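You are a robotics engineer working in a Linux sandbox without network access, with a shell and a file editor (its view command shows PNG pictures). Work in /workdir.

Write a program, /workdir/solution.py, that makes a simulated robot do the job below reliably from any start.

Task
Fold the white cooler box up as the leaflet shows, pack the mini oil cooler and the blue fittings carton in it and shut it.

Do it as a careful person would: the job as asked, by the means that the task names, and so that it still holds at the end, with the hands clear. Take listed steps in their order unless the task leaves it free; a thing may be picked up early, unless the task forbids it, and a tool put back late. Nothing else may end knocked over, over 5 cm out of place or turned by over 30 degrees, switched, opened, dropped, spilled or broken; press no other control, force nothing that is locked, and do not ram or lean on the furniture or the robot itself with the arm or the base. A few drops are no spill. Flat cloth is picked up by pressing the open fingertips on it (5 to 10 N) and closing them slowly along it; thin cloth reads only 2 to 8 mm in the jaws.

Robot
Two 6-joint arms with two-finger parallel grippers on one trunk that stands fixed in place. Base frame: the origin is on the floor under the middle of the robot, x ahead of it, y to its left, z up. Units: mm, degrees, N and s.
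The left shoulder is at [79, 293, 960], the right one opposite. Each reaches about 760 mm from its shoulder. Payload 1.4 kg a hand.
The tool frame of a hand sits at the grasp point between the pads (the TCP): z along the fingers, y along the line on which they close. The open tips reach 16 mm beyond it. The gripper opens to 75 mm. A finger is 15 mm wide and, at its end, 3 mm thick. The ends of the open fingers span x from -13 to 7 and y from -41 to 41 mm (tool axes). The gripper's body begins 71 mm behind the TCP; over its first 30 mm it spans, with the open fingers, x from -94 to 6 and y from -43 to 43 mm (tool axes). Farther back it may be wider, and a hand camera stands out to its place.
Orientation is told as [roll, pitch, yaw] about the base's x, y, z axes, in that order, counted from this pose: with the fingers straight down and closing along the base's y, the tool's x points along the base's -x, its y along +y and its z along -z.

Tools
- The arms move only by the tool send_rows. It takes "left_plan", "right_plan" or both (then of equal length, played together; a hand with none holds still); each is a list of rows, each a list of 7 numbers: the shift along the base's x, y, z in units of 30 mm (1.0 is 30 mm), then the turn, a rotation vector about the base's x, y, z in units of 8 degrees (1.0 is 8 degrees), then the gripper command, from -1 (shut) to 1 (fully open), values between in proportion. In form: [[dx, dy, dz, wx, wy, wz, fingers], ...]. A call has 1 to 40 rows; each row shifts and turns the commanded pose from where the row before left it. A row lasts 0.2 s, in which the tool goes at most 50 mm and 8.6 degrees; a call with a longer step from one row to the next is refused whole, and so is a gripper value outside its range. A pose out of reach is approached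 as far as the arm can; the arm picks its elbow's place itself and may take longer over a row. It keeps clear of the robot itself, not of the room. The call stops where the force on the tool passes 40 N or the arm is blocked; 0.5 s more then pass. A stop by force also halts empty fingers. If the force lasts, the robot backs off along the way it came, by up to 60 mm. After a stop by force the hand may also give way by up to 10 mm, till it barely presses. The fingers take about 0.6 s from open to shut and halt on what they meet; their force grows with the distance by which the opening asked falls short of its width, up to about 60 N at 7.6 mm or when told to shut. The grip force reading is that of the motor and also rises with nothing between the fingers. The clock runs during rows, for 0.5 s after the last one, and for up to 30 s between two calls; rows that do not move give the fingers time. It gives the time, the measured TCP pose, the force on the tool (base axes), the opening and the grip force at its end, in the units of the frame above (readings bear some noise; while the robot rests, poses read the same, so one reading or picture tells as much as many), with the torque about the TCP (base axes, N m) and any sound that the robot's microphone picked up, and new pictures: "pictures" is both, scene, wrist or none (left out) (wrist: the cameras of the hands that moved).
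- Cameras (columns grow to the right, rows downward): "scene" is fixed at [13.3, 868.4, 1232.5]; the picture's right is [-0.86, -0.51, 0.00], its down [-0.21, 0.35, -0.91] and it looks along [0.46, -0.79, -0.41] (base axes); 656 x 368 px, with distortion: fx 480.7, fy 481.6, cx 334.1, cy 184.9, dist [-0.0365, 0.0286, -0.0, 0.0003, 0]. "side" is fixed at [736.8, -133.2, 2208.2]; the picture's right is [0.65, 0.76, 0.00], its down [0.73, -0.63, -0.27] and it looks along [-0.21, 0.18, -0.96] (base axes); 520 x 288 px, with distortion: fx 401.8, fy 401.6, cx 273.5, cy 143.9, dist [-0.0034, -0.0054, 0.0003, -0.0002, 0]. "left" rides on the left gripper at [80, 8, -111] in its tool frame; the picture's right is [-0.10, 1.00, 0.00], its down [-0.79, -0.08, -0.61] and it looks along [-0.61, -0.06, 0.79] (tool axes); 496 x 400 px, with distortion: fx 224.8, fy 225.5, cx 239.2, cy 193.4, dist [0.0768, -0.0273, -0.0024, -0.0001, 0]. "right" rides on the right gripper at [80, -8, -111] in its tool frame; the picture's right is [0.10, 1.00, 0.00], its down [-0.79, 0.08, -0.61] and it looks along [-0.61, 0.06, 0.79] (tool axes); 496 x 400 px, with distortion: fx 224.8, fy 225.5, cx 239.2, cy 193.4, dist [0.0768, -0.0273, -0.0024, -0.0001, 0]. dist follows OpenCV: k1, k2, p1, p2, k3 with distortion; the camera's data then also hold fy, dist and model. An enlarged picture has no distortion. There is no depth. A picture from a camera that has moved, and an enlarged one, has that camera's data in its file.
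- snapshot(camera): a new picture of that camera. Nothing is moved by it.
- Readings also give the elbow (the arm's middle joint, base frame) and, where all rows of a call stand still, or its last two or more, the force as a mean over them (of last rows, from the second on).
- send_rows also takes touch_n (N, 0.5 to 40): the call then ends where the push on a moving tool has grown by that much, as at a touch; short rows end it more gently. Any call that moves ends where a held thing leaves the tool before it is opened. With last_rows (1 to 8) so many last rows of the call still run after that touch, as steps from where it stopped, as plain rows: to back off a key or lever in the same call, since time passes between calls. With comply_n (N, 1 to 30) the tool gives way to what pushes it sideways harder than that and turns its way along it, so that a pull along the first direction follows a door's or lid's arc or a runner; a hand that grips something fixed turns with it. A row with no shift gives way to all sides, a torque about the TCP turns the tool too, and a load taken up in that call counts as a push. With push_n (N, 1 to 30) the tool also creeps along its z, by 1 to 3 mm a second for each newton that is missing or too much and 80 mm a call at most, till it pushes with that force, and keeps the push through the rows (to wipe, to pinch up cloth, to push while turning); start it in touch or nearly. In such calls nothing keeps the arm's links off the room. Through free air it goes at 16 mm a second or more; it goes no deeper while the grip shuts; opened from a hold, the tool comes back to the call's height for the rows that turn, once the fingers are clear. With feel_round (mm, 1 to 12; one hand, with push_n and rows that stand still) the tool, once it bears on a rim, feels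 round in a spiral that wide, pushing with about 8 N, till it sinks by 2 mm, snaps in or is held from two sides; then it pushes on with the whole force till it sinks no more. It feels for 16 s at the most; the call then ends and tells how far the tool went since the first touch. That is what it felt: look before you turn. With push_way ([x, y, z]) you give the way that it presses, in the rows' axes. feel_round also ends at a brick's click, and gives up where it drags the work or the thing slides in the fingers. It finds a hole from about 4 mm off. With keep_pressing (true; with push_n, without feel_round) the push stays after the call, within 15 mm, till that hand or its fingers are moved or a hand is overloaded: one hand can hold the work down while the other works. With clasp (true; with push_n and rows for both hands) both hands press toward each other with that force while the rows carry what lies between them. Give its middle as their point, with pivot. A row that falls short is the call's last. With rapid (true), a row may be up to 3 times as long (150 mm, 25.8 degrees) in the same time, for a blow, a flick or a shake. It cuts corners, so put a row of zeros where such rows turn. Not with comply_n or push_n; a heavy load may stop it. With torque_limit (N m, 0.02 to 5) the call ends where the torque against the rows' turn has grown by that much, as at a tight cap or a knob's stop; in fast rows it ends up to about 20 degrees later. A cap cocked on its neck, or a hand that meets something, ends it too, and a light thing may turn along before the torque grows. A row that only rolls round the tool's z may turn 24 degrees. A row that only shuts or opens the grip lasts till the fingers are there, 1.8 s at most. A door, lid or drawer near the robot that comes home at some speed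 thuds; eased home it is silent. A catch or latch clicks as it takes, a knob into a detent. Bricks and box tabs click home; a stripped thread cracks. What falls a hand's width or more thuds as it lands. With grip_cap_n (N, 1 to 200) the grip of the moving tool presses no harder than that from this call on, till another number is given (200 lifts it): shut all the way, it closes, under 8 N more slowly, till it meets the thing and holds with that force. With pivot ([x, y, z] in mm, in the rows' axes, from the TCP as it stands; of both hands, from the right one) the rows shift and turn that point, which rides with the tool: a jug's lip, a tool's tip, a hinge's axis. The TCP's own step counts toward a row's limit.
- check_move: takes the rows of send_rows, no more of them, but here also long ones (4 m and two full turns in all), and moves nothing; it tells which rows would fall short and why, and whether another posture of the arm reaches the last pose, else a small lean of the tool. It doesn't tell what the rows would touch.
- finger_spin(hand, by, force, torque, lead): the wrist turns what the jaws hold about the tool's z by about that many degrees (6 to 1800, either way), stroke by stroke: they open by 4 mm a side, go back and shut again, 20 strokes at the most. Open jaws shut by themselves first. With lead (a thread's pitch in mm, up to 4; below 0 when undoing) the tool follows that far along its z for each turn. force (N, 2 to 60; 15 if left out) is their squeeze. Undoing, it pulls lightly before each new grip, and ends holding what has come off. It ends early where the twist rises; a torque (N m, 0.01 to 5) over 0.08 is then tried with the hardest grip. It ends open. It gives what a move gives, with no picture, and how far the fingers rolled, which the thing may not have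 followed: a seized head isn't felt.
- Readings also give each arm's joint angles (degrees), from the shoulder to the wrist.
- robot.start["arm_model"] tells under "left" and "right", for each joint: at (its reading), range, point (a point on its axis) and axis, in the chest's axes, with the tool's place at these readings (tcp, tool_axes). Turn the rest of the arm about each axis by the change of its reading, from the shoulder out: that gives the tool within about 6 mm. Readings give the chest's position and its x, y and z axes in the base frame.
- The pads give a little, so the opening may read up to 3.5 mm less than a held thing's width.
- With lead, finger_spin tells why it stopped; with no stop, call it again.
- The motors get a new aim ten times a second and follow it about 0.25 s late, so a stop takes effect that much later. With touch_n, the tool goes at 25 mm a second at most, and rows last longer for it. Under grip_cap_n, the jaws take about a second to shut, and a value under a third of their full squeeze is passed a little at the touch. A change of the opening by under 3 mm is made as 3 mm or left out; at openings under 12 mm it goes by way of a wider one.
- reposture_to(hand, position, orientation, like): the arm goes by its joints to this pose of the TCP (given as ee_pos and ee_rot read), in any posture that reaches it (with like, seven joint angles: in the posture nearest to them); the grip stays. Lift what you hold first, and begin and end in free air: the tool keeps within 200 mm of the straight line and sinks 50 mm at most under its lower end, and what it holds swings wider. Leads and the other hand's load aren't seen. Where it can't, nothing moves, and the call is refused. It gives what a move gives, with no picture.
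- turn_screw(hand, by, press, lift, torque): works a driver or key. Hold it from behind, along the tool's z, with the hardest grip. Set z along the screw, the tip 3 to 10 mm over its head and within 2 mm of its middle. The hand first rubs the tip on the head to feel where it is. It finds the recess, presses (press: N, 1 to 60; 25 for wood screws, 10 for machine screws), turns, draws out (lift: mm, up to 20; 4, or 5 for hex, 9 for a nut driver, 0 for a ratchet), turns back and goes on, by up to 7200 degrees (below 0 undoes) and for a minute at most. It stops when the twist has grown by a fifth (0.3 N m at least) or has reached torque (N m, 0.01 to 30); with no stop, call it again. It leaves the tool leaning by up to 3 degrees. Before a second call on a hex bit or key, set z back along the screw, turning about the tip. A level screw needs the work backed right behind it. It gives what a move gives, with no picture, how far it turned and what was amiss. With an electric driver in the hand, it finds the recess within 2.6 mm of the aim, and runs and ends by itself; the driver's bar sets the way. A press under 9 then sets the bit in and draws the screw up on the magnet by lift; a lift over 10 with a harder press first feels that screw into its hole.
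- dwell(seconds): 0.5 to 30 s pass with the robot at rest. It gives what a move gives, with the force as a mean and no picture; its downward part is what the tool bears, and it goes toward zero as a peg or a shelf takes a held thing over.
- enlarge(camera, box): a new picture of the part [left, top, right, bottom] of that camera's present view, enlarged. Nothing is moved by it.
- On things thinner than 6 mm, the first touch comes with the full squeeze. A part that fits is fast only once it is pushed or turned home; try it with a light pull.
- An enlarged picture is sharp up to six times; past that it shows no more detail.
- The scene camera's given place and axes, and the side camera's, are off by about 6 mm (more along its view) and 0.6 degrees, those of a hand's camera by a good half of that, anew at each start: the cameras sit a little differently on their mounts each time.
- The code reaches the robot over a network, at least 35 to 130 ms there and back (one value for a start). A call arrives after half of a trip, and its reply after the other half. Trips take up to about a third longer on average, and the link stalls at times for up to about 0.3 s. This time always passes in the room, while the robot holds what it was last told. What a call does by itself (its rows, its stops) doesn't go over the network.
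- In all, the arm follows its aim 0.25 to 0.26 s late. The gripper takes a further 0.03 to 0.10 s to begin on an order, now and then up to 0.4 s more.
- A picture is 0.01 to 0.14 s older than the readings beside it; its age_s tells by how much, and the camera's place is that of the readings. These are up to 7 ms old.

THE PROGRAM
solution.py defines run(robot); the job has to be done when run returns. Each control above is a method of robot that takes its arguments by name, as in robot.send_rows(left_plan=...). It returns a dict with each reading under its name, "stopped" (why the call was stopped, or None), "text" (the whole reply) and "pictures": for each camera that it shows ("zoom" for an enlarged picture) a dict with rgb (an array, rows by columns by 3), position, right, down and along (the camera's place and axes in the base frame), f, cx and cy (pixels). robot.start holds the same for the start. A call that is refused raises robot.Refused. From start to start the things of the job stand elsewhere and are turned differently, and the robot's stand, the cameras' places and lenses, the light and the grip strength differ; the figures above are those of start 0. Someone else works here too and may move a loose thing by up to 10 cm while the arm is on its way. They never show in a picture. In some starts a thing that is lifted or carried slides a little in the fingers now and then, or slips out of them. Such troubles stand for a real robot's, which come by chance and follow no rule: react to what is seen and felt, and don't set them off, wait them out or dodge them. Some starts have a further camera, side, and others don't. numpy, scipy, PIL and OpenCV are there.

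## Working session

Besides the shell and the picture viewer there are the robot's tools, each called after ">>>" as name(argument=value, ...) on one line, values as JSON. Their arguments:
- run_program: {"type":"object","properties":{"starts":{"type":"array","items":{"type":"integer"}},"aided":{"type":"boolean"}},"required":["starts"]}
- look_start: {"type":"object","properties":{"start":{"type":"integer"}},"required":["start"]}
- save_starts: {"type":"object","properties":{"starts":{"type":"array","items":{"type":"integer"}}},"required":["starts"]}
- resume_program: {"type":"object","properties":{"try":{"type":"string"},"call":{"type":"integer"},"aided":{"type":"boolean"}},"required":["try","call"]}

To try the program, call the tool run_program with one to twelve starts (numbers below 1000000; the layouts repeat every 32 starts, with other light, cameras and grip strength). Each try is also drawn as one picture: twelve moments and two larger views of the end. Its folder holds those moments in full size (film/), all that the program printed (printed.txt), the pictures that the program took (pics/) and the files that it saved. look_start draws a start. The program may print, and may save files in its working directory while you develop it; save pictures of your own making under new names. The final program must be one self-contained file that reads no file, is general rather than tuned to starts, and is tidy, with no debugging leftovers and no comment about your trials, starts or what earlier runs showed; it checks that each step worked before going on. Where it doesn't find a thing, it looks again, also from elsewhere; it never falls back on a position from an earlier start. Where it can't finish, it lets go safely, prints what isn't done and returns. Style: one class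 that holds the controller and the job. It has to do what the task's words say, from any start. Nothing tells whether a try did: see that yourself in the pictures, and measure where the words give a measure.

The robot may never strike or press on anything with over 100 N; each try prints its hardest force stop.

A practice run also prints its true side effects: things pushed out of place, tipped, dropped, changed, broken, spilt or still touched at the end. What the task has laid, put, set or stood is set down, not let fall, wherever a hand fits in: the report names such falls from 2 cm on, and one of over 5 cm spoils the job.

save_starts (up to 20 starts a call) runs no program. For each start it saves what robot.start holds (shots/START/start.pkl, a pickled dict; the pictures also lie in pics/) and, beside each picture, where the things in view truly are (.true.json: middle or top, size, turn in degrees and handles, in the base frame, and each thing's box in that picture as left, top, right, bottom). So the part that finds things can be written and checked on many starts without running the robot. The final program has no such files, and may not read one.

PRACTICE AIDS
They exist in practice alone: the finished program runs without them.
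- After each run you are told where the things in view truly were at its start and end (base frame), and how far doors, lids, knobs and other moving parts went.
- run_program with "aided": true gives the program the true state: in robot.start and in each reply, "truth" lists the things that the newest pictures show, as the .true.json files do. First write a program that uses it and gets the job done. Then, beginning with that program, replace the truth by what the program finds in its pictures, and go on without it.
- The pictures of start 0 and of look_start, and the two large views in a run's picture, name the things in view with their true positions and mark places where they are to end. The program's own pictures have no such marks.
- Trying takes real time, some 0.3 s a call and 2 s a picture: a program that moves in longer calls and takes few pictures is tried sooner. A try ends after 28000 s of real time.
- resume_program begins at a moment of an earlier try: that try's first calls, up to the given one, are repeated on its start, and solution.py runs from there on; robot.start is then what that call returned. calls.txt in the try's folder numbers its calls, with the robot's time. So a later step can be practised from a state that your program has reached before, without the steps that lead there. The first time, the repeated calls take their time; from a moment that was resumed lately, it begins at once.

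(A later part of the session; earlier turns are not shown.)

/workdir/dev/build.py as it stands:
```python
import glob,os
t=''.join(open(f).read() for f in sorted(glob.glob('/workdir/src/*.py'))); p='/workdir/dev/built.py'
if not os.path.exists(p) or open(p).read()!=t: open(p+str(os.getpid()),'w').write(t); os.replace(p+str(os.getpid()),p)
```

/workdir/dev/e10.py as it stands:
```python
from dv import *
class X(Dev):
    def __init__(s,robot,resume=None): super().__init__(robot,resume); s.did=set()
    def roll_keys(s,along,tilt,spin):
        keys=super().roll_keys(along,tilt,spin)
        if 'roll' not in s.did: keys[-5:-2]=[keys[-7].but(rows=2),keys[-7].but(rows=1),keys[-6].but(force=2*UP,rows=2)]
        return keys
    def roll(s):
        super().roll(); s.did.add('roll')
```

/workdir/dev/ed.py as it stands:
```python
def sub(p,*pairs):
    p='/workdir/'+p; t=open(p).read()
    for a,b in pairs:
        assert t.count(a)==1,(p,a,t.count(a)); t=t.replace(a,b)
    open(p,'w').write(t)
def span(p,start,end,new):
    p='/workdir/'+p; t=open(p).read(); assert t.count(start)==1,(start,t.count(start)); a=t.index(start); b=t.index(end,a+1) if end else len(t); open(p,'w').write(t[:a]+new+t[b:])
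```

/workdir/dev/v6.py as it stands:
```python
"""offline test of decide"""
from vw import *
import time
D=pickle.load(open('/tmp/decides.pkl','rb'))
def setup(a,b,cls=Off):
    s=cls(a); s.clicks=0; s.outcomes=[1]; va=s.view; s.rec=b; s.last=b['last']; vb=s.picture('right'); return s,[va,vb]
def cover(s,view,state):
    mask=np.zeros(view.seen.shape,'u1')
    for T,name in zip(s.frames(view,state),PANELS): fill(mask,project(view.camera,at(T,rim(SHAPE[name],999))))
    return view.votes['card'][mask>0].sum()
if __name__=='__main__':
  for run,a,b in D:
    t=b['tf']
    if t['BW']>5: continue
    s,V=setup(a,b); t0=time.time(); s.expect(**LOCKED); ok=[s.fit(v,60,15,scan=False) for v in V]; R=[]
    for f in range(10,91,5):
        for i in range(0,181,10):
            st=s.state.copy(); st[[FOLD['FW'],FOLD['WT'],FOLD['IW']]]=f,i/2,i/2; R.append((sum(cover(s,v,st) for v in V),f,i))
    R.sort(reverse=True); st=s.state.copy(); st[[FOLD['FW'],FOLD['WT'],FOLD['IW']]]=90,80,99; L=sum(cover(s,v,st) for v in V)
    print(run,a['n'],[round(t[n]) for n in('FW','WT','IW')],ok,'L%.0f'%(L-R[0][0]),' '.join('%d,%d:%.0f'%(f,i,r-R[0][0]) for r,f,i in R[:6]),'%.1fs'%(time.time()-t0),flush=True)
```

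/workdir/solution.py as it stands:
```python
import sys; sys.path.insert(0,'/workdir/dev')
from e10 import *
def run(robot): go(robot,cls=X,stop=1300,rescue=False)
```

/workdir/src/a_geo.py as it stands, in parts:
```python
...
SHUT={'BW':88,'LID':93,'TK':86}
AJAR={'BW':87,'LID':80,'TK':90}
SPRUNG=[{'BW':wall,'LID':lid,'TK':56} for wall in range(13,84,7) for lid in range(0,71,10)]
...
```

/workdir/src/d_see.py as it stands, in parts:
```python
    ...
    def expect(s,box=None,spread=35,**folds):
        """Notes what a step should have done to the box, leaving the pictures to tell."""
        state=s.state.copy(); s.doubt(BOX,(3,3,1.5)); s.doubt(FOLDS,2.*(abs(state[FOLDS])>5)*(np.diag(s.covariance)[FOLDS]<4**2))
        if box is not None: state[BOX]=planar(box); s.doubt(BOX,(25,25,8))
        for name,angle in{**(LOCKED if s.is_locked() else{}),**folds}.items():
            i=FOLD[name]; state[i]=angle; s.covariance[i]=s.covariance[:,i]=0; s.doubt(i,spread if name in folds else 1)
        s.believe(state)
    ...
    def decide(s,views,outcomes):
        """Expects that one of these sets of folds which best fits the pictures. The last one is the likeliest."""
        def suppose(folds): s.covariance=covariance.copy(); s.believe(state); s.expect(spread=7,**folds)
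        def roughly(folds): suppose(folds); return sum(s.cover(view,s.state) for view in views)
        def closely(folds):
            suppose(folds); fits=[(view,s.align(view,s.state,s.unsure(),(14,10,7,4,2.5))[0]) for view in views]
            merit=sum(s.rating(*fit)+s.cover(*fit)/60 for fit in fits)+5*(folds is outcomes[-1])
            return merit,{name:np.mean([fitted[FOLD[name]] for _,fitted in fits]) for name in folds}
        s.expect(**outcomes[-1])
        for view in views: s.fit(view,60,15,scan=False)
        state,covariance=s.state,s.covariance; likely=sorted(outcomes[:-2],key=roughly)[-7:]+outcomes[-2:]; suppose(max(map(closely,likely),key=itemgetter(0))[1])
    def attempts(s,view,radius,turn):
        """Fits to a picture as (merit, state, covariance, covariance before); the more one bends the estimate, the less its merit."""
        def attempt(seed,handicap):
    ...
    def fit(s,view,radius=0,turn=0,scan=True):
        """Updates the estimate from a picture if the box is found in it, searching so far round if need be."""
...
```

View /tmp/vw.png

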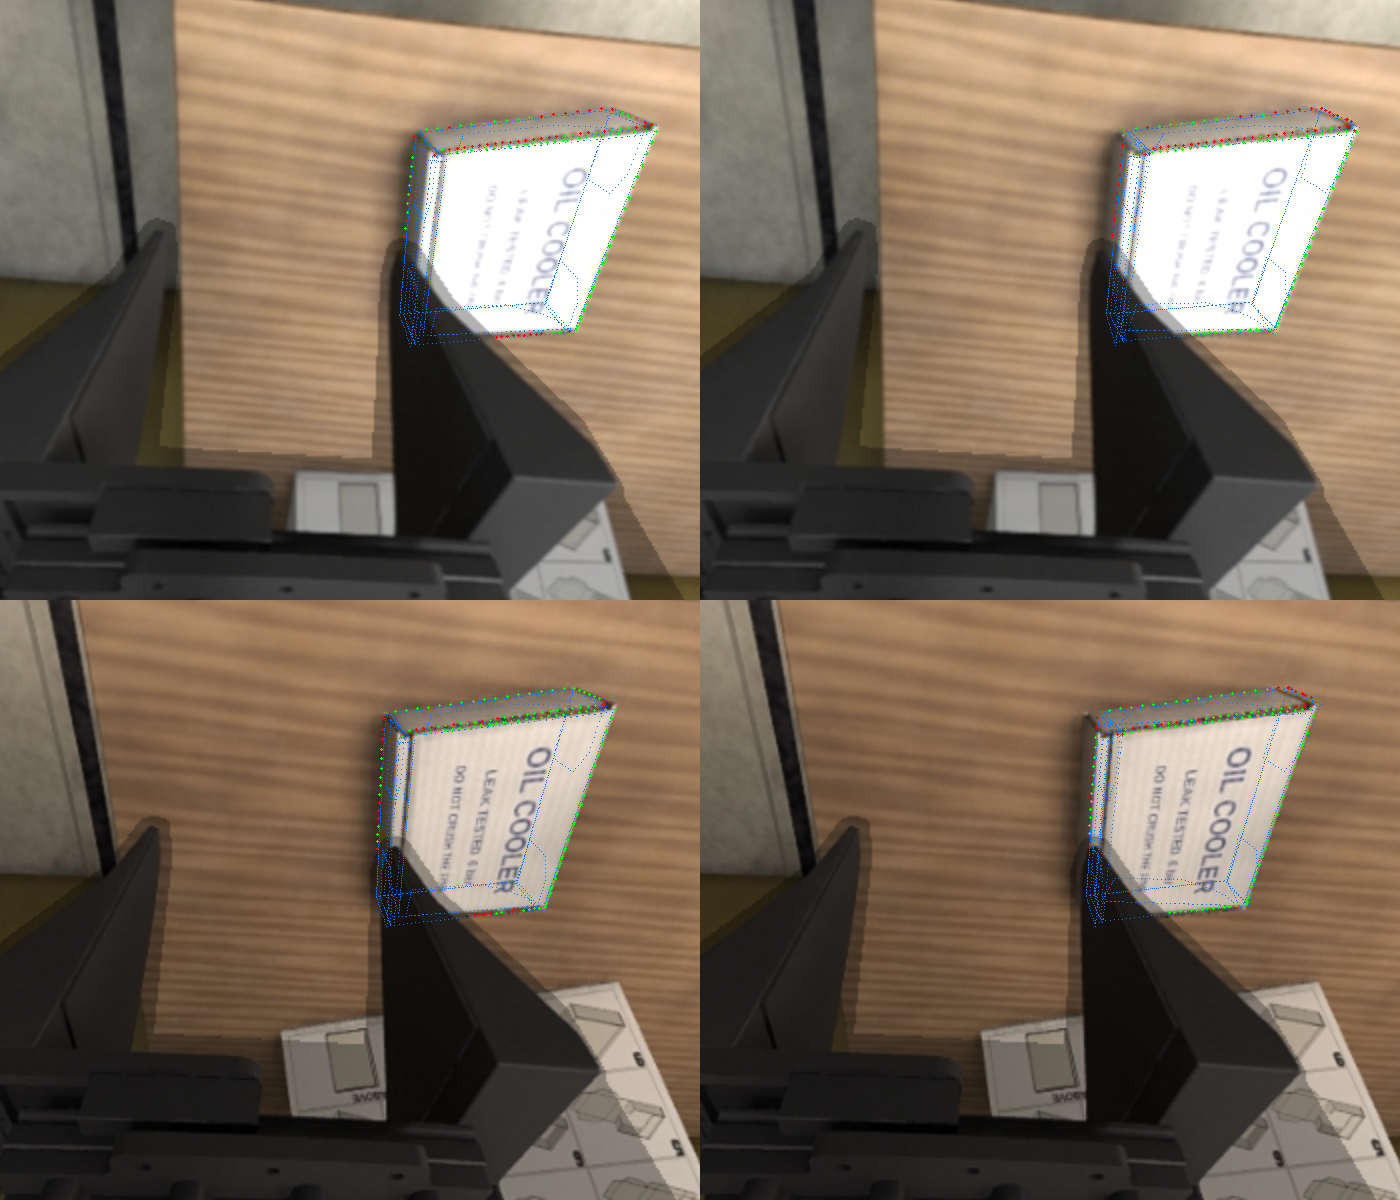

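```bash
cd /workdir; python3 - <<'E'
import sys; sys.path.insert(0,'dev')
from ed import *
sub('src/d_see.py',("suppose(max(map(closely,likely),key=itemgetter(0))[1])\n","suppose(max(map(closely,likely),key=itemgetter(0))[1])\n        for view in views: s.fit(view)\n"))
E
python3 dev/build.py; cd dev; cat > v9.py <<'E'
from v6 import *
import sys
for run,a,b in D:
    t=b['tf']
    if t['BW']<5 or int(run[:3])<75 or t['WT']<78 or t['IW']<80 or not any(k in run for k in sys.argv[1:]): continue
    s,V=setup(a,b); s.decide(V,[*SPRUNG,AJAR,SHUT]); d=[round(s.folds[n]) for n in SHUT]; ok=s.fit(V[1],120,40); e=[round(s.folds[n]) for n in SHUT]
    s,V=setup(a,b); s.expect(**SHUT); [s.fit(v,60,15,scan=False) for v in V]; s.expect(spread=7,BW=94,LID=84,TK=90); [s.fit(v) for v in V]; f=[round(s.folds[n]) for n in SHUT]; s.fit(V[1],120,40)
    print(run,[round(t[n]) for n in SHUT],d,e,'|',f,[round(s.folds[n]) for n in SHUT],flush=True)
E
(OMP_NUM_THREADS=1 python3 v9.py 084 083 > /tmp/a.txt &  OMP_NUM_THREADS=1 python3 v9.py 075_start2 075_start5 082 > /tmp/b.txt; wait); cat /tmp/a.txt /tmp/b.txt
```

```text
083_start16 [26, 55, 52] [26, 55, 51] [26, 55, 51] | [94, 83, 90] [94, 83, 90]
084_start11 [87, 95, 84] [86, 97, 66] [87, 97, 66] | [88, 94, 90] [88, 95, 90]
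084_start15 [87, 95, 84] [86, 97, 66] [88, 96, 67] | [88, 95, 90] [88, 95, 90]
084_start5 [87, 95, 84] [88, 96, 90] [88, 96, 90] | [88, 95, 90] [88, 96, 90]
084_start7 [87, 95, 84] [88, 96, 65] [88, 96, 65] | [88, 96, 90] [88, 96, 90]
075_start2 [87, 95, 84] [86, 97, 69] [87, 96, 68] | [88, 95, 90] [88, 95, 90]
075_start5 [87, 95, 84] [87, 97, 86] [87, 97, 86] | [87, 97, 90] [87, 97, 90]
082_start1 [87, 95, 84] [88, 94, 86] [88, 95, 86] | [88, 94, 90] [88, 94, 90]
082_start14 [87, 95, 84] [88, 96, 67] [88, 96, 66] | [89, 95, 90] [88, 95, 90]
```

```bash
cd /workdir; sed -n 1,189p src/g_steps.py
```

```text
    # ---- The steps. Each has a maker of keys, whose arguments span the postures to choose from: the place along
    # a crease, the fingers' tilt along it, and which way round the hand is (spin).

    def crease_line(s,name,along=0):
        point,out,axis=crease(name); return at(s.box,point+axis*along),s.box_way(*out),s.box_way(*axis)
    def nip_keys(s,name,along,tilt,spin,top):
        """One fingertip presses beside a crease, the other's pad takes the lying flap by its edge and swings it up."""
        point,out,axis=s.crease_line(name,along*spin); inset,press=6,22; wide=flap_length(name)+inset+7
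        def key(angle,width,press=0,side=0,outer=0,up=0,**more):
            cos,sin=cos_sin(angle); R=axes(out*sin-UP*cos+axis*tan(tilt),spin*axis)
            contact=np.array([corner(R,-UP)[0],-np.sign(R[:,1]@out)*(width/2+1.5+np.clip(angle/5,-1.5,1.5)),16])
            return Key(pose(point-out*inset+UP*(up+1.5),R,contact),-press*UP-side*out,width,contact,moment=-axis*outer*width/1000,**more)
        grip=partial(key,width=wide-9,press=press,side=press*.22,shut=True,firm=True)
        return [key(-3,wide,up=12),key(-3,wide,1.5,rows=4),key(-3,wide,press,outer=6,rows=3),grip(-3,outer=4,rows=6),grip(top/2,outer=-4),grip(top,outer=-4),
                key(top,wide+5,press,rows=2),key(top-15,wide+8,rows=2),key(0,wide+8,up=35)]
    def nips(s,name):
        along,top=({26:0},{42:0,34:6}) if name=='WT' else(spread(.05,SPAN[name]),{50:0,42:3,34:6}); options=variants(s.nip_keys,name,along=along,tilt=spread(.4,7),spin=EITHER,top=top)
        return options,[n for n in HINGE if name in chain(n) or name=='WT' and n in('RF','LF')]
    def nip(s,name):
        hand,keys=s.begin(*s.nips(name)); s.expect(**{name:20})
        if name=='WT': s.expect(spread=5,IW=max(6,s.folds['IW']))
        s.move(hand,*keys[1:3]); s.move(hand,*keys[3:6],grip_cap_n=11.5 if name=='WT' else 13); s.call('dwell',seconds=3); s.move(hand,*keys[6:],grip_cap_n=200)
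    def pinch_keys(s,name,along,tilt,spin,skew):
        """The keys that take a flap by its faces, and a maker of further ones that hold it at an angle to the table."""
        point,out,axis=crease(name); point=point+axis*along; out,axis=s.box_way(*out),s.box_way(*axis); length=flap_length(name)
        hinge=lambda front:at(s.box@panel(name,{**s.folds,'FW':front}),point); start=sum(s.folds[n] for n in chain('IW' if name=='WT' else name)); first=max(start+skew*(start<50),40)
        headroom=hinge(s.folds['FW'])[2]+length*cos_sin(start)[1]-TABLE-6; depth=min(length*.75-13.7,headroom/cos_sin(first)[1]); cos,sin=cos_sin(first-start)
        def key(angle,width=3,force=ZERO,back=0,off=0,lag=0,front=s.folds['FW'],**more):
            c,n=cos_sin(angle); flap=out*c+UP*n; fingers=-rot(-axis*lag)@flap; R=axes(fingers+axis*tan(tilt),spin*axis); contact=corner(R,fingers)*(1,0,1)
            return Key(pose(hinge(front)+flap*(length*cos-depth+back)+(UP*c-out*n)*off,R,contact),force,width,contact,shut=width==3,**more)
        return [key(first,22,back=depth+6,off=6.5-length*sin),key(first,22,off=6.5-length*sin,rows=4),key(first,rows=5)],first,key
    def turn_keys(s,name,**posture):
        """A flap is bent beyond the angle that it is to keep."""
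        entry,first,key=s.pinch_keys(name,**posture); over=OVERBEND[name]; rest=.64*over-5; far=min(over,142); last=min(over,154); press=-3*UP
        return [*entry,*(key(angle,force=press) for angle in np.linspace(first,far-4,3)[1:]),key(last,force=-PRESS[name]*UP,lag=last-far,rows=5),
                key(far-8,force=press,rows=3),key(rest,force=press),key(rest,20,rows=2),key(rest,20,back=30)]
    def pinches(s,make,name,**more):
        options=variants(make,name,along=spread(.05,SPAN[name]),tilt=spread(.2,12,22,30,37),spin=EITHER,skew={15:0,28:2.6},**more)
        return options,[n for n in HINGE if name in chain(n) or n in chain(name)]
    def turns(s,name): return s.pinches(s.turn_keys,name)
    def turn(s,name):
        hand,keys=s.begin(*s.turns(name)); over=OVERBEND[name]; s.expect(**{name:.64*over-7}); s.move(hand,keys[1]); s.move(hand,*keys[2:5],grip_cap_n=50)
        if s.width(hand)<1: raise Trouble('the flap is not in the fingers')
        s.move(hand,keys[5],grip_cap_n=50 if over<150 else 14); s.expect(spread=20,**{ear:-11 for ear in HINGE if HINGE[ear][0]==name})
        s.call('dwell',seconds=HOLD[name]); s.move(hand,keys[6],grip_cap_n=14)
        if s.width(hand)>4.4: raise Trouble('the fingers have caught on more than the flap')
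        s.move(hand,keys[7]); s.move(hand,*keys[8:],grip_cap_n=200)
    def hoist_keys(s,name,top,**posture):
        """The front wall is drawn up by the inner wall."""
        entry,first,key=s.pinch_keys(name,**posture); start,ahead=s.folds['FW'],s.folds['WT']+s.folds['IW']; rest=.62*top-7
        def up(front):
            cos,sin=cos_sin(front); return key(max(first,front+ahead+3),force=s.box_way(0,sin,cos)*3.5,front=front,rows=3)
        return [*entry,*map(up,np.linspace(start,top,4)[1:]),key(rest+ahead,front=rest,rows=3),key(rest+ahead,20,front=rest,rows=2),key(rest+ahead,20,back=32,front=rest)]
    def base_pins(s,swept): return partial(s.pins_on,[(0,30),(40,30),(-40,30),(0,10)],22,swept)
    def hoists(s): return *s.pinches(s.hoist_keys,'WT',top={88:0,75:4}),s.base_pins([cloud({'FW':88,'WT':25},['IW'])])
    def hoist(s):
        hand,keys=s.begin(*s.hoists()); s.expect(FW=45); s.move(hand,keys[1]); s.move(hand,*keys[2:6],grip_cap_n=50)
        if s.width(hand)<1: raise Trouble('the flap is not in the fingers')
        s.call('dwell',seconds=3); s.move(hand,*keys[6:],grip_cap_n=40)
    def ear_keys(s,name,tilt,spin,gain,over):
        """An ear is gripped from above and turned in."""
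        side,(x,y),(_,out)=HINGE[name]; way=np.sign(x); start,stands=s.folds[name],s.folds[side]
        def key(angle,width,place=None,upright=90,depth=15,**more):
            frame=lambda angle:s.box@panel(name,{side:upright,name:angle}); R=frame(angle)[:3,:3]@axes((-way,tan(tilt)*out,0),(0,spin*out,0))
            return Key(pose(at(frame(angle if place is None else place),(way*(134.4-depth),y+out*(31+4*(spin>0)),0)),R),width=width,**more)
        first=start+gain; rest=.57*over-2; back=max(rest,first); grip=partial(key,width=3,shut=True)
        return [key(first,30,start,stands,-14),key(first,30,start,stands,rows=3),grip(first,rows=5),*map(grip,np.linspace(first,over,6)[1:]),
                grip((over+back)/2),grip(back,force=-2.5*UP,rows=5),key(back,20,rest,rows=2),key(back,20,rest,depth=-16)]
    def ears(s,name):
        overs={152:0,**{over:40-over*.1 for over in(120,95,70) if over>s.folds[name]*1.75+40}}
        spots=[(0,0),(50,0),(-50,0),(0,185),(0,-94),(50,185),(-50,185),(0,94),(0,265)]; swept=[cloud({**s.folds,name:angle},[name]) for angle in(45,90,150)]
        return variants(s.ear_keys,name,tilt=spread(.2,12,24),spin=EITHER,gain={0:0,28:4},over=overs),HINGE,partial(s.pins_on,spots,12,swept)
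    def ear(s,name):
        hand,keys=s.begin(*s.ears(name)); s.expect(**{name:s.folds[name]}); s.move(hand,keys[1]); s.move(hand,keys[2],grip_cap_n=30)
        if s.width(hand)<1: raise Trouble('the ear is not in the fingers')
        s.expect(**{name:85}); s.tried[name]+=1; s.move(hand,*keys[3:8]); s.call('dwell',seconds=4); s.move(hand,*keys[8:],grip_cap_n=200)
    def roll_keys(s,along,tilt,spin):
        """One fingertip pushes the inner wall up, over and down, with the other behind the front wall; then they grip the double wall and rock.

        An inner wall that already hangs over gives no hold to push on, so the other fingertip first stands the front wall up."""
        _,out,axis=s.crease_line('FW'); front,inner=s.folds['FW'],s.folds['WT']+s.folds['IW']; hangs=inner>78
        def key(point,lean,width,force,rows):
            R=s.slant(lean,tilt,spin); contact=(corner(R,-UP)[0],-np.sign(R[:,1]@out)*(width/2+1.5),16)
            return Key(pose(point,R,contact),force,width,contact,rows)
        def push(wall,flap,force,lean=38,y=-145,back=0,rows=2):
            bend=s.folds['IW']+1.5*force; T=s.box@panel('IW',{'FW':max(wall,front),'WT':max(flap,inner)-bend,'IW':bend})
            return key(at(T,(along,y,-1.5-back)),lean,37,T[:3,2]*force,rows)
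        def behind(wall,force,back=0,away=0,lean=38,width=66):
            wall=max(wall,front); T=s.box@panel('FW',{'FW':wall}); cos,sin=cos_sin(lean); depth=min(11,wall/2.2); back+=depth*max(0,cos_sin(wall+lean-90)[1])
            tip=at(T,(along,-118,-1.5))+s.box_way(0,sin,-cos)*(depth-away)+s.box_way(0,cos,sin)*(width+1.5-back)
            return key(tip,lean,width,T[:3,2]*force,3)
        def astride(y,z,lean,press,inward): return key(s.on_box(along,y,z),lean,(y+77)/cos_sin(lean)[0],-press*UP-inward*out,4)
        def rock(angle,z,up): return shut.but(T=about(s.on_box(along,-73,z),-axis*angle)@shut.T,force=up*UP-3*out,rows=3)
        shut=astride(-61,22,0,4,2).but(shut=True,rows=6); loose=rock(-4,30,-3); free=loose.slack(shut=False,width=32,rows=4); above=free.but(T=shift(UP*55)@free.T,rows=4)
        if hangs: up=[behind(0,0,7,30),behind(0,0,7),behind(front+6,1),behind(front/2+47,3),behind(89,5),behind(90,5,lean=28,width=36),behind(74,2),behind(89,5)]
        else: up=[push(0,0,0,y=-168,back=16),push(0,0,0,back=9),push(front+6,inner+2,.6),push(front/2+47,inner+7,1.5),push(89,inner+12,2.3),
                  push(89,58,6,34,rows=3),push(74,50,.6,rows=3),push(89,60,2,34,rows=3)]
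        down=[astride(-49,54-8*hangs,24,6.5-3*hangs,4*hangs-.5),astride(-47,45-4*hangs,15,8,4*hangs-1.5),astride(-46,36,10,11,2*hangs-1.5),astride(-47,24,4,11,0)]
        return [*(up+down if inner<150 else[above,free]),shut,rock(7,19,2),rock(0,19,-2),rock(-6,30,-8),rock(-12,30,-8),loose,free,above]
    def rolls(s):
        swept=[cloud({**s.folds,'FW':90,'WT':0,'IW':angle},['FW','IW']) for angle in(60,90)]
        return variants(s.roll_keys,along=spread(.05,20),tilt=spread(.15,12,25),spin=EITHER),HINGE,s.base_pins(swept)
    def press_over(s,hand,keys):
        """Brings the inner wall down. The ears may prop it up; they spring back if it is eased off."""
        def reaches(*keys):
            for key in keys:
                with suppress(Slipped): s.move(hand,key)
            return at(s.true_pose(hand),key.contact)[2]<at(key.T,key.contact)[2]+8
        down=reaches(*keys[1:6],*keys[8:11]) or any(reaches(*keys[6:11]) for _ in range(3))
        if not(down and reaches(keys[11])): raise Trouble('the inner wall does not go down')
    def roll(s):
        hand,keys=s.begin(*s.rolls()); s.outcomes=[*UNROLLED,{name:s.folds[name] for name in chain('IW')},ROLLED]; s.expect(spread=7,FW=50,WT=38,IW=10)
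        *over,grip,back,upright,forth,further,loose,free,above=keys
        if len(over)>2: s.press_over(hand,over)
        else: s.move(hand,over[1])
        s.move(hand,grip,grip_cap_n=40)
        if not 6<s.width(hand)<30: raise Trouble('the wall is not in the fingers')
        for _ in range(3):
            if s.width(hand)>12: s.move(hand,back,upright,grip_cap_n=50)
        for key in(forth,further):
            if s.clicks<2: s.move(hand,key,grip_cap_n=40)
        s.move(hand,loose); s.move(hand,free,above,grip_cap_n=200)
    def seat_keys(s,along,tilt,spin):
        """The shut fingertips press on the wall top, which drives the tabs home."""
        return touch_down(pressing(s.on_box(along,-67,48),s.slant(0,tilt,spin),-25*UP))
    def seats(s): return variants(s.seat_keys,along=spread(.05,30),tilt=spread(.15,12,25),spin=EITHER),HINGE
    def seat(s):
        hand,keys=s.begin(*s.seats()); s.move(hand,*keys[1:]); s.call('dwell',seconds=1); s.seated+=1; s.expect()
    def carry_keys(s,goal,side,along,tilt,spin):
        """The box is dragged by one of its standing sides."""
        way=HINGE[side][2][0]; T=panel(side,s.folds); R=T[:3,:3]@axes((-way,tan(tilt),0),(0,spin,0))
        def key(t,width,depth=18,**more): return Key(between(s.box,goal,t)@pose(at(T,(way*(136.5-depth),along,0)),R),width=width,**more)
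        return [key(0,26,-14),key(0,26,rows=3),key(0,3,rows=5,shut=True),*(key(t,3,force=-1.5*UP,shut=True,rows=2) for t in(.25,.5,.75,1)),key(1,22,rows=2),key(1,22,-14)]
    def carries(s,goal):
        return variants(s.carry_keys,goal,side={'RS':0,'LS':0},along={20:0,0:1,-25:2},tilt=spread(.1,15,30),spin=EITHER),HINGE
    def carry(s,goal):
        hand,keys=s.begin(*s.carries(goal)); s.move(hand,keys[1]); s.expect(goal)
        s.move(hand,*keys[2:7],grip_cap_n=30); s.settle(hand,3,1); s.move(hand,*keys[7:],grip_cap_n=200)
    def slides(s,hand,goal,press=12.5):
        """For each spot of the flat blank by which a hand can slide it to a goal: (cost, spot, keys, spheres)."""
        obstacles=s.obstacles()
        for spot in whole([(115,0),(115,-95),(115,92),(105,195),(50,-145),(45,267),(55,94)]):
            if abs(spot[0])>110 and s.folds['RS' if spot[0]>0 else 'LS']>5: continue
            points=np.array([at(between(s.box,goal,t),(*spot,1.5)) for t in np.linspace(0,1,5)])
            for lean in(12,24,36,48):
                keys=[pressing(point,leaning(hand,point,lean,-45*SIDE[hand]),press*(.56*way/(norm(way)+.7)-UP),rows=3) for point,way in zip(points,np.gradient(points,axis=0))]
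                room=s.room(hand,keys,obstacles)
                if room: yield lean+8*s.tried[hand,spot],spot,keys,room[0]; break
    def slide_plan(s,goal):
        best=(np.inf,)
        for pair in itertools.product(*(s.slides(hand,goal) for hand in HANDS)):
            costs,spots,keys,taken=zip(*pair); span=norm(np.subtract(*spots)); distance=min(map(gap,*taken)); cost=sum(costs)-min(span,300)*.3+max(0,30-distance)
            if span>180 and distance>0 and cost<best[0]: best=(cost,spots,dict(zip(HANDS,keys)))
        if len(best)==1: raise NoRoom
        return best[1:]
    def slide(s,goal):
        """Both hands press on the flat blank and slide it."""
        def both(keys,step=30): s.play({hand:s.rows(hand,keys(hand),step) for hand in HANDS})
        spots,keys=s.slide_plan(goal); s.tried.update(zip(HANDS,spots)); was=s.box; s.rise(); s.goto({h:s.hover(h,keys[h][0]) for h in HANDS}); s.check(*HANDS)
        if apart(s.box,was)[0]>14: raise Trouble('the blank has moved')
        down=keys['left'][0].force[2]*UP; count=1+int(max(apart(path[0].T,path[-1].T)[0] for path in keys.values())/35); s.expect(goal)
        both(lambda h:touch_down(keys[h][0].but(force=down))); both(lambda h:[keys[h][0].but(rows=2)]+[key.but(rows=count) for key in keys[h][1:]],99)
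        both(lambda h:[s.key[h].but(T=s.true_pose(h),force=down,rows=2)],99)
    def shift_keys(s,name,goal,tilt,spin,end,play):
        """One of the goods is taken by its long sides and set down at a goal, either way round."""
        start,width=s.goods[name],SIZE[name][1]; goal=goal@TF(rot(UP*end),ZERO); grasp=pose(UP*9,axes((tan(tilt),0,-1),(spin,0,0)))
        def key(T,z,width,**more): return Key(shift(UP*z)@T@grasp,width=width,**more)
        hold=partial(key,width=width,shut=True)
        return [key(start,36 if play>10 else 23,width+play),key(start,0,width+play,rows=4),hold(start,0,rows=5),hold(start,70,rows=3),hold(goal,70),hold(goal,54),
                hold(goal,4,rows=5),hold(goal,0,force=-2*UP,rows=3),key(goal,0,width+6,rows=2),key(goal,50,width+6,rows=4)]
    def shifts(s,name,goal):
        return variants(s.shift_keys,name,goal,tilt=spread(.2,12,24,36),spin=EITHER,end={0:0,180:0},play={10:0,7:5} if s.boxed(name) else{24:0,10:15}),[name,*filter(s.packed,SIZE)]
    def shift(s,name,goal):
        hand,keys=s.begin(*s.shifts(name,goal),goods=[name]); s.missing.add(name); s.move(hand,keys[1]); s.move(hand,keys[2],grip_cap_n=25)
        if not 20<s.width(hand)<SIZE[name][1]+5: raise Trouble('the %s is not in the fingers'%name)
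        s.load=hand; s.move(hand,keys[3]); s.goto({hand:keys[4]}); s.goods[name]=goal; s.move(hand,keys[5]); s.settle(hand)
        s.move(hand,*keys[6:8]); s.load=None; s.move(hand,*keys[8:],grip_cap_n=200)
    def drag_keys(s,name,way,along,lean,roll):
        """A fingertip presses on one of the goods and draws it along the table."""
        start=at(s.goods[name],(along*SIZE[name][0],0,26)); R=leaning('right',start,lean,roll); down=pressing(start,R,-12*UP); pull=down.force+7*unit(way)
        return [*touch_down(down),down.but(force=pull,rows=2),pressing(start+way,R,pull,rows=10),pressing(start+way,R,down.force,rows=3)]
    def drag(s,name,way):
        options=variants(s.drag_keys,name,way,along=spread(12,.3),lean={15:0,28:1,40:3,50:6},roll=spread(.02,45,90))
        pins=s.wall_pins if s.folds['BW']>5 else partial(s.pins_on,[(0,185),(50,185),(-50,185),(0,94)],18,[])
        hand,keys=s.begin(options,[name],pins if s.boxed(name) else None,[name]); s.missing.add(name); s.move(hand,*keys[1:]); s.goods[name]=shift(way)@s.goods[name]
        s.move(hand,keys[-1].but(T=s.true_pose(hand),rows=2))
    def lift_keys(s,name,along,tilt,spin,share):
        """The lid is raised by one of its standing flaps; the hand turns by a share of the lid's angle."""
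```

```bash
cd /workdir; cat src/c_head.py src/e_move.py src/f_plan.py
```

```text
class Job:
    """The controller and the job."""
    def __init__(s,robot):
        s.robot=robot; s.last=dict(robot.start); s.clicks=s.seated=0; s.tried=Counter(); s.barred={}
        s.mounts={h:inv(tool_pose(s.last,h))@camera_pose(robot.start['pictures'][h]) for h in HANDS}
        s.card={}; s.goods={}; s.missing=set(); s.outcomes=[]; s.furniture=np.zeros((0,3))
        state=np.zeros(len(DOUBT)); state[BOX]=(450,50,0); s.covariance=np.diag(DOUBT**2); s.believe(state)
        s.commanded,s.key,s.pins={},{},{}; s.lag={h:np.zeros(6) for h in HANDS}; s.trail=dict.fromkeys(HANDS,FRICTION); s.load=None; s.anchor(*HANDS)
    def call(s,name,**arguments):
        reply=getattr(s.robot,name)(**arguments); s.last.update(reply); s.clicks+=str(reply.get('heard')).count('click')
        return reply
    def width(s,hand): return s.last[hand+'_width']
    def on_box(s,*point): return at(s.box,point)
    def box_way(s,*vector): return s.box[:3,:3]@vector

    # ---- Moving the soft arms

    def anchor(s,*hands):
        """Takes the hands' commands up from where they are."""
        for hand in hands:
            s.commanded[hand]=tool_pose(s.last,hand); s.key[hand]=Key(s.true_pose(hand),width=s.width(hand))
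    def command(s,hand,key):
        """The pose to command for the arm to come to rest at a key and exert its force."""
        q,before=s.joints_for(hand,key.T),s.joints_for(hand,s.key[hand].T)
        if q is None: raise Short('a pose is out of reach')
        if before is not None: s.lag[hand]=np.clip(s.lag[hand]+(q-before)/.15,-1,1)
        s.key[hand]=key; friction=s.trail[hand]*s.lag[hand]*ramp(norm(key.force),14,0)
        return fk(hand,np.clip(q+yielding(hand,q,key)+friction,JOINT_LOW+.4,JOINT_HIGH-.4))
    def play(s,plans,**options):
        """Takes each hand through its keys, one to a row where the rows' limits allow."""
        if any(s.joints_for(hand,key.T) is None for hand,keys in plans.items() for key in keys): raise Short('a pose is out of reach')
        rows={hand:[] for hand in plans}; halfway=[]
        for i in range(max(map(len,plans.values()))):
            was=dict(s.commanded); s.commanded.update({hand:s.command(hand,keys[min(i,len(keys)-1)]) for hand,keys in plans.items()})
            steps={hand:row_between(was[hand],s.commanded[hand]) for hand in plans}; count=1+int(max(max(norm(step[:3])/1.64,norm(step[3:])/1.06) for step in steps.values()))
            halfway+=[{hand:blend(was[hand],s.commanded[hand],(j+.5)/count) for hand in plans} for j in range(count)]
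            for hand,step in steps.items():
                fingers=-1 if s.key[hand].shut else np.clip(s.key[hand].width/37.5-1,-1,1); rows[hand]+=[[*(step/count).tolist(),float(fingers)]]*count
        for i in range(0,len(halfway),40):
            reply=s.call('send_rows',**{hand+'_plan':rows[hand][i:i+40] for hand in plans},**options)
            why=reply['stopped']; short=next((text for name,text in reply.items() if 'out of reach' in name),None)
            if why or short: s.anchor(*plans)
            if why and 'held thing' in why: s.load=None; raise Slipped(why)
            if why: raise Trouble(why)
            if short: s.commanded.update(halfway[i+int(re.findall(r'\d+',short)[0])-1]); raise Short('a row fell short')
    def allows(s,hand,keys):
        """Whether the robot would let a hand go through these keys, even if they were a little nearer to its body."""
        joints=[s.joints_for(hand,key.T) for key in keys]
        if any(q is None for q in joints): return False
        joints=[q+yielding(hand,q,key) for q,key in zip(joints,keys)]; path=[np.linspace(b,a,1+int(abs(b-a).max()/45),endpoint=False)[::-1] for a,b in zip(joints[:1]+joints,joints)]
        poses=[s.commanded[hand],*(shift((-4,0,0))@fk(hand,q) for q in np.vstack(path))]; fingers=max(key.width for key in keys)/37.5-1
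        rows=[[*row_between(*pair).tolist(),float(min(fingers,1))] for pair in zip(poses,poses[1:])]
        return not any('fall short' in name for name in s.robot.check_move(**{hand+'_plan':rows}))
    def rows(s,hand,keys,step=30):
        start,found=s.key[hand],[]
        for key in keys:
            distance,angle=apart(start.T,key.T); count=max(key.rows,int(np.ceil(max(distance/step,angle/7))))
            found+=[start.towards(key,(i+1)/count) for i in range(count)]; start=key
        return found
    def move(s,hand,*keys,**options):
        """Moves one hand. The other, if it pins the box down, bears part of the sideways load."""
        rows=s.rows(hand,keys); pin=s.pins.get(OTHER[hand]); plans={hand:rows}
        if pin: plans[OTHER[hand]]=[pin.but(force=pin.force-.45*row.force*(1,1,0)) for row in rows]
        s.play(plans,**options)
    def miss(s,hand):
        key=s.key[hand]; return at(key.T,key.contact)-at(s.true_pose(hand),key.contact)
    def trim(s,hand):
        """Has the commands make up for half of what the joints fall short, and gives the other half."""
        half=(s.joints_for(hand,s.key[hand].T)-s.joints(hand))/2; s.commanded[hand]=fk(hand,ik(hand,s.commanded[hand])-half)
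        return half
    def settle(s,hand,tolerance=1.5,tries=2):
        """Brings a hand to its key; what it misses is put down in equal parts to the joints' offsets and to their friction."""
        for _ in range(tries):
            if norm(s.miss(hand))<tolerance: return
            half,lag=s.trim(hand),s.lag[hand]; s.trail[hand]=np.clip(s.trail[hand]+half*lag,.3*FRICTION,1.8*FRICTION); s.lag[hand]=np.clip(lag+half/.05,-1,1)
            s.play({hand:[s.key[hand]]})
    def hover(s,hand,key):
        """A key above this one, clear of the box."""
        height=max(70,cloud(s.folds)[:,2].max()+27)+TABLE-at(key.T,TIP)[2]
        return key.slack(T=raised(hand,key.T,max(height,0)))
    def rise(s):
        plans={}; s.pins={}
        for hand,key in s.key.items():
            above=s.hover(hand,key)
            if apart(above.T,key.T)[0]>3: plans[hand]=s.rows(hand,[key.slack(rows=2)]*bool(key.force.any())+[above])
        if plans: s.play(plans)
    def let_go(s):
        """Sets down what a hand carries, opens it, draws the fingers back along themselves and lifts both hands."""
        for hand in sorted(HANDS,key=lambda hand:hand in s.pins):
            key=s.key[hand]
            if hand==s.load and s.width(hand)>15:
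                with suppress(Trouble): s.move(hand,key.slack(T=shift(UP*(TABLE+6-at(key.T,TIP)[2]))@key.T,shut=True),touch_n=6)
            if at(s.key[hand].T,TIP)[2]<TABLE+cloud(s.folds)[:,2].max()+25:
                key=s.key[hand].slack(shut=False,width=0 if hand in s.pins else min(75,s.width(hand)+12),rows=3)
                back=key.but(T=shift(UP*8)@key.T@shift((0,0,-25)),rows=3)
                with suppress(Trouble): s.play({hand:s.rows(hand,[key,back,s.hover(hand,back)])},grip_cap_n=200)
        s.load=None
        with suppress(Trouble): s.rise()
    def sweep(s,start,goal):
        """The rows that take the joints straight from keys to others, and how much room the arms have on the way."""
        ends={h:[s.joints_for(h,keys.get(h,start[h]).T) for keys in(start,goal)] for h in HANDS}; count=1
        if any(q is None for pair in ends.values() for q in pair): raise Short('a pose is out of reach')
        while True:
            joints={h:np.linspace(*ends[h],count+1) for h in HANDS}; poses={h:[reckon(h,q,s.state[CAMERA[h]]) for q in joints[h]] for h in goal}
            if all(np.less(apart(*pair),(46,8)).all() for path in poses.values() for pair in zip(path,path[1:])): break
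            count+=1+count//8
        plans={}
        for hand,path in poses.items():
            heights=np.array([at(T,TIP)[2] for T in path]); lifts=np.maximum(0,np.linspace(heights[0],heights[-1],count+1)-heights)
            plans[hand]=[goal[hand].but(T=shift(UP*lift)@T) for T,lift in zip(path[1:-1],lifts[1:])]+[goal[hand]]
        arms=[[spheres(h,joints[h][i+1],max(start[h].width,goal.get(h,start[h]).width)) for h in HANDS] for i in range(count)]
        return plans,min(min(gap(*pair),off_platform(np.vstack(pair))+10) for pair in arms)
    def goto(s,goal):
        """Goes through free air, by way of the parking places if the arms would meet."""
        park={h:goal[h].but(T=PARK[h]) for h in goal}; best=(-np.inf,)
        for route in[[goal],*([{h:park[h]},{OTHER[h]:goal[OTHER[h]]},{h:goal[h]}] for h in goal if len(goal)>1),[park,goal]]:
            legs=[s.sweep({**s.key,**ChainMap(*route[:i][::-1])},leg) for i,leg in enumerate(route)]; room=min(room for _,room in legs)
            if room>best[0]+3: best=(room,legs)
            if room>6: break
        for plans,_ in best[1]: s.play(plans)
        for hand in goal: s.trail[hand]=(s.trail[hand]+FRICTION)/2; s.trim(hand)

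    # ---- Choosing postures

    def obstacles(s,ignore=(),*swept):
        """Points on whatever stands up from the table, and on what a step will sweep, in the base frame."""
        box=np.vstack([cloud(s.folds,[n for n in PANELS if n not in ignore or n is None]),*swept])
        return np.vstack([at(s.box,box[box[:,2]>8]),s.furniture,*(outline_of(n,T) for n,T in s.goods.items() if n not in ignore)])
    def room(s,hand,keys,obstacles,margin=4):
        """For each key the spheres that the arm takes up, and what the posture costs; None if there is no room for it."""
        joints,taken=[],[]
        for key in keys:
            q=s.joints_for(hand,key.T)
            if q is None or slack(q)<4 or q[2]<30: return None
            joints.append(q)
        for key,q in zip(keys,joints):
            outline=skin(round(key.width)); loaded=q+strain(hand,q,key.contact,key.force)
            if slack(loaded)<1.5 or(at(key.T,outline)[:,2]+.12*(outline[:,2]-16)).min()<TABLE-3.5: return None
            if key.firm and apart(fk(hand,loaded),fk(hand,q))[0]>TRAVEL+4: return None
            if key.force[2]<-8 and(at(key.T,key.contact)[:2]<s.edges+12).any(): return None
            taken.append(np.vstack([spheres(hand,q,key.width),spheres(hand,loaded,key.width)]))
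            if off_platform(taken[-1])<3 or len(obstacles) and clearance(key.T,key.width,obstacles)<margin: return None
        return np.array(taken),max(0,20-min(map(slack,joints)))*.5+max(0,22-off_platform(np.vstack(taken)))*.5
    def postures(s,options,ignore=(),hands=HANDS):
        """The options that have room, from the cheapest on: (least cost from here on, cost, hand, maker of the keys, spheres)."""
        obstacles=s.obstacles(ignore); rated=[(cost+8*s.tried[label(hand,make)],hand,make) for cost,make in options for hand in hands]
        for cost,hand,make in sorted(rated,key=itemgetter(0)):
            keys=make(); barred=s.barred.get((hand,str(make.keywords))); found=(barred is None or apart(barred,keys[0].T)[0]>12) and s.room(hand,keys,obstacles)
            if found: yield cost,cost+found[1],hand,make,found[0]
    def choose(s,options,ignore=(),pins=None,hands=HANDS):
        """The best posture, as (hand, maker of its keys, key with which the other hand pins the box or None)."""
        best=(np.inf,); pins=pins and lru_cache(pins)
        for least,cost,hand,make,taken in s.postures(options,ignore,hands):
            for more,pin,beside in pins(OTHER[hand]) if pins else[(0,None,None)]:
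                if cost+more>=best[0]: break
                distance=gap(np.vstack(taken),beside[0]) if pin else 50; crossed=SIDE[hand]*(beside[0,0,1]-taken[0,0,1]) if pin else 0
                total=cost+more+max(0,50-distance)*.5+max(0,crossed)*.1
                if distance>0 and total<best[0]: best=(total,hand,make,pin)
            if least>best[0]-2: break
        if len(best)==1: raise NoRoom
        return best[1:]
    def pins_on(s,spots,press,swept,hand):
        """The ways for a hand to press on one of these spots of the box, from the best on: (cost, key, spheres)."""
        obstacles=s.obstacles(SIZE,*swept); found=[]
        for(i,spot),lean,swing,roll in itertools.product(enumerate(spots),(8,20,32,44,54),(0,-30,30,-60,60),(0,-45,45,-90,90)):
            point=s.on_box(*np.r_[spot,1.5][:3]); key=pressing(point,leaning(hand,point,lean,roll,swing)); force=bearable(hand,key,press); key.force=-force*UP
            room=force and s.room(hand,[key],obstacles,10)
            if room: found.append((i*1.5+lean*.1+abs(swing)*.05+abs(roll)*.02+(press-force)*1.2,key,room[0]))
        return sorted(found,key=itemgetter(0))
    def approach(s,hand,make,pin,goods):
        """Pins the box if need be and brings a hand to its first key, looking on the way. Gives its keys."""
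        def vetted(keys):
            if not s.allows(hand,keys): raise Short('the robot has no room for this posture')
            return keys
        other,was,first=OTHER[hand],s.box,make()[0]
        s.rise(); s.goto({hand:s.hover(hand,first),other:s.hover(other,pin or Key(PARK[other],width=s.key[other].width))})
        s.check(*[other]*bool(pin),hand,goods=goods); keys=make()
        if np.greater(apart(keys[0].T,first.T),(14,7)).any(): raise Trouble('things have moved')
        vetted(keys)
        if pin:
            pin=pin.but(T=s.box@inv(was)@pin.T); above,*down=touch_down(pin)
            s.move(other,above); s.settle(other); s.move(other,*down); s.pins[other]=pin
        s.move(hand,keys[0]); s.settle(hand); s.look(hand,search=(0,0)); keys=vetted(make()); s.move(hand,keys[0]); s.settle(hand)
        return keys
    def begin(s,options,ignore=(),pins=None,goods=()):
        """Takes up the best posture that the robot allows. Gives the hand and its keys."""
        for _ in range(8):
            hand,make,pin=s.choose(options,ignore,pins); s.tried[label(hand,make)]+=1
            try: return hand,s.approach(hand,make,pin,goods)
            except Short: s.barred[hand,str(make.keywords)]=make()[0].T
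        raise NoRoom
```

```bash
cd /workdir; python3 dev/build.py; printf "import sys; sys.path.insert(0,'/workdir/dev')\nfrom dv import *\ndef run(robot): go(robot,stop=1700,rescue=False)\n" > solution.py
```

```text
(no output)
```

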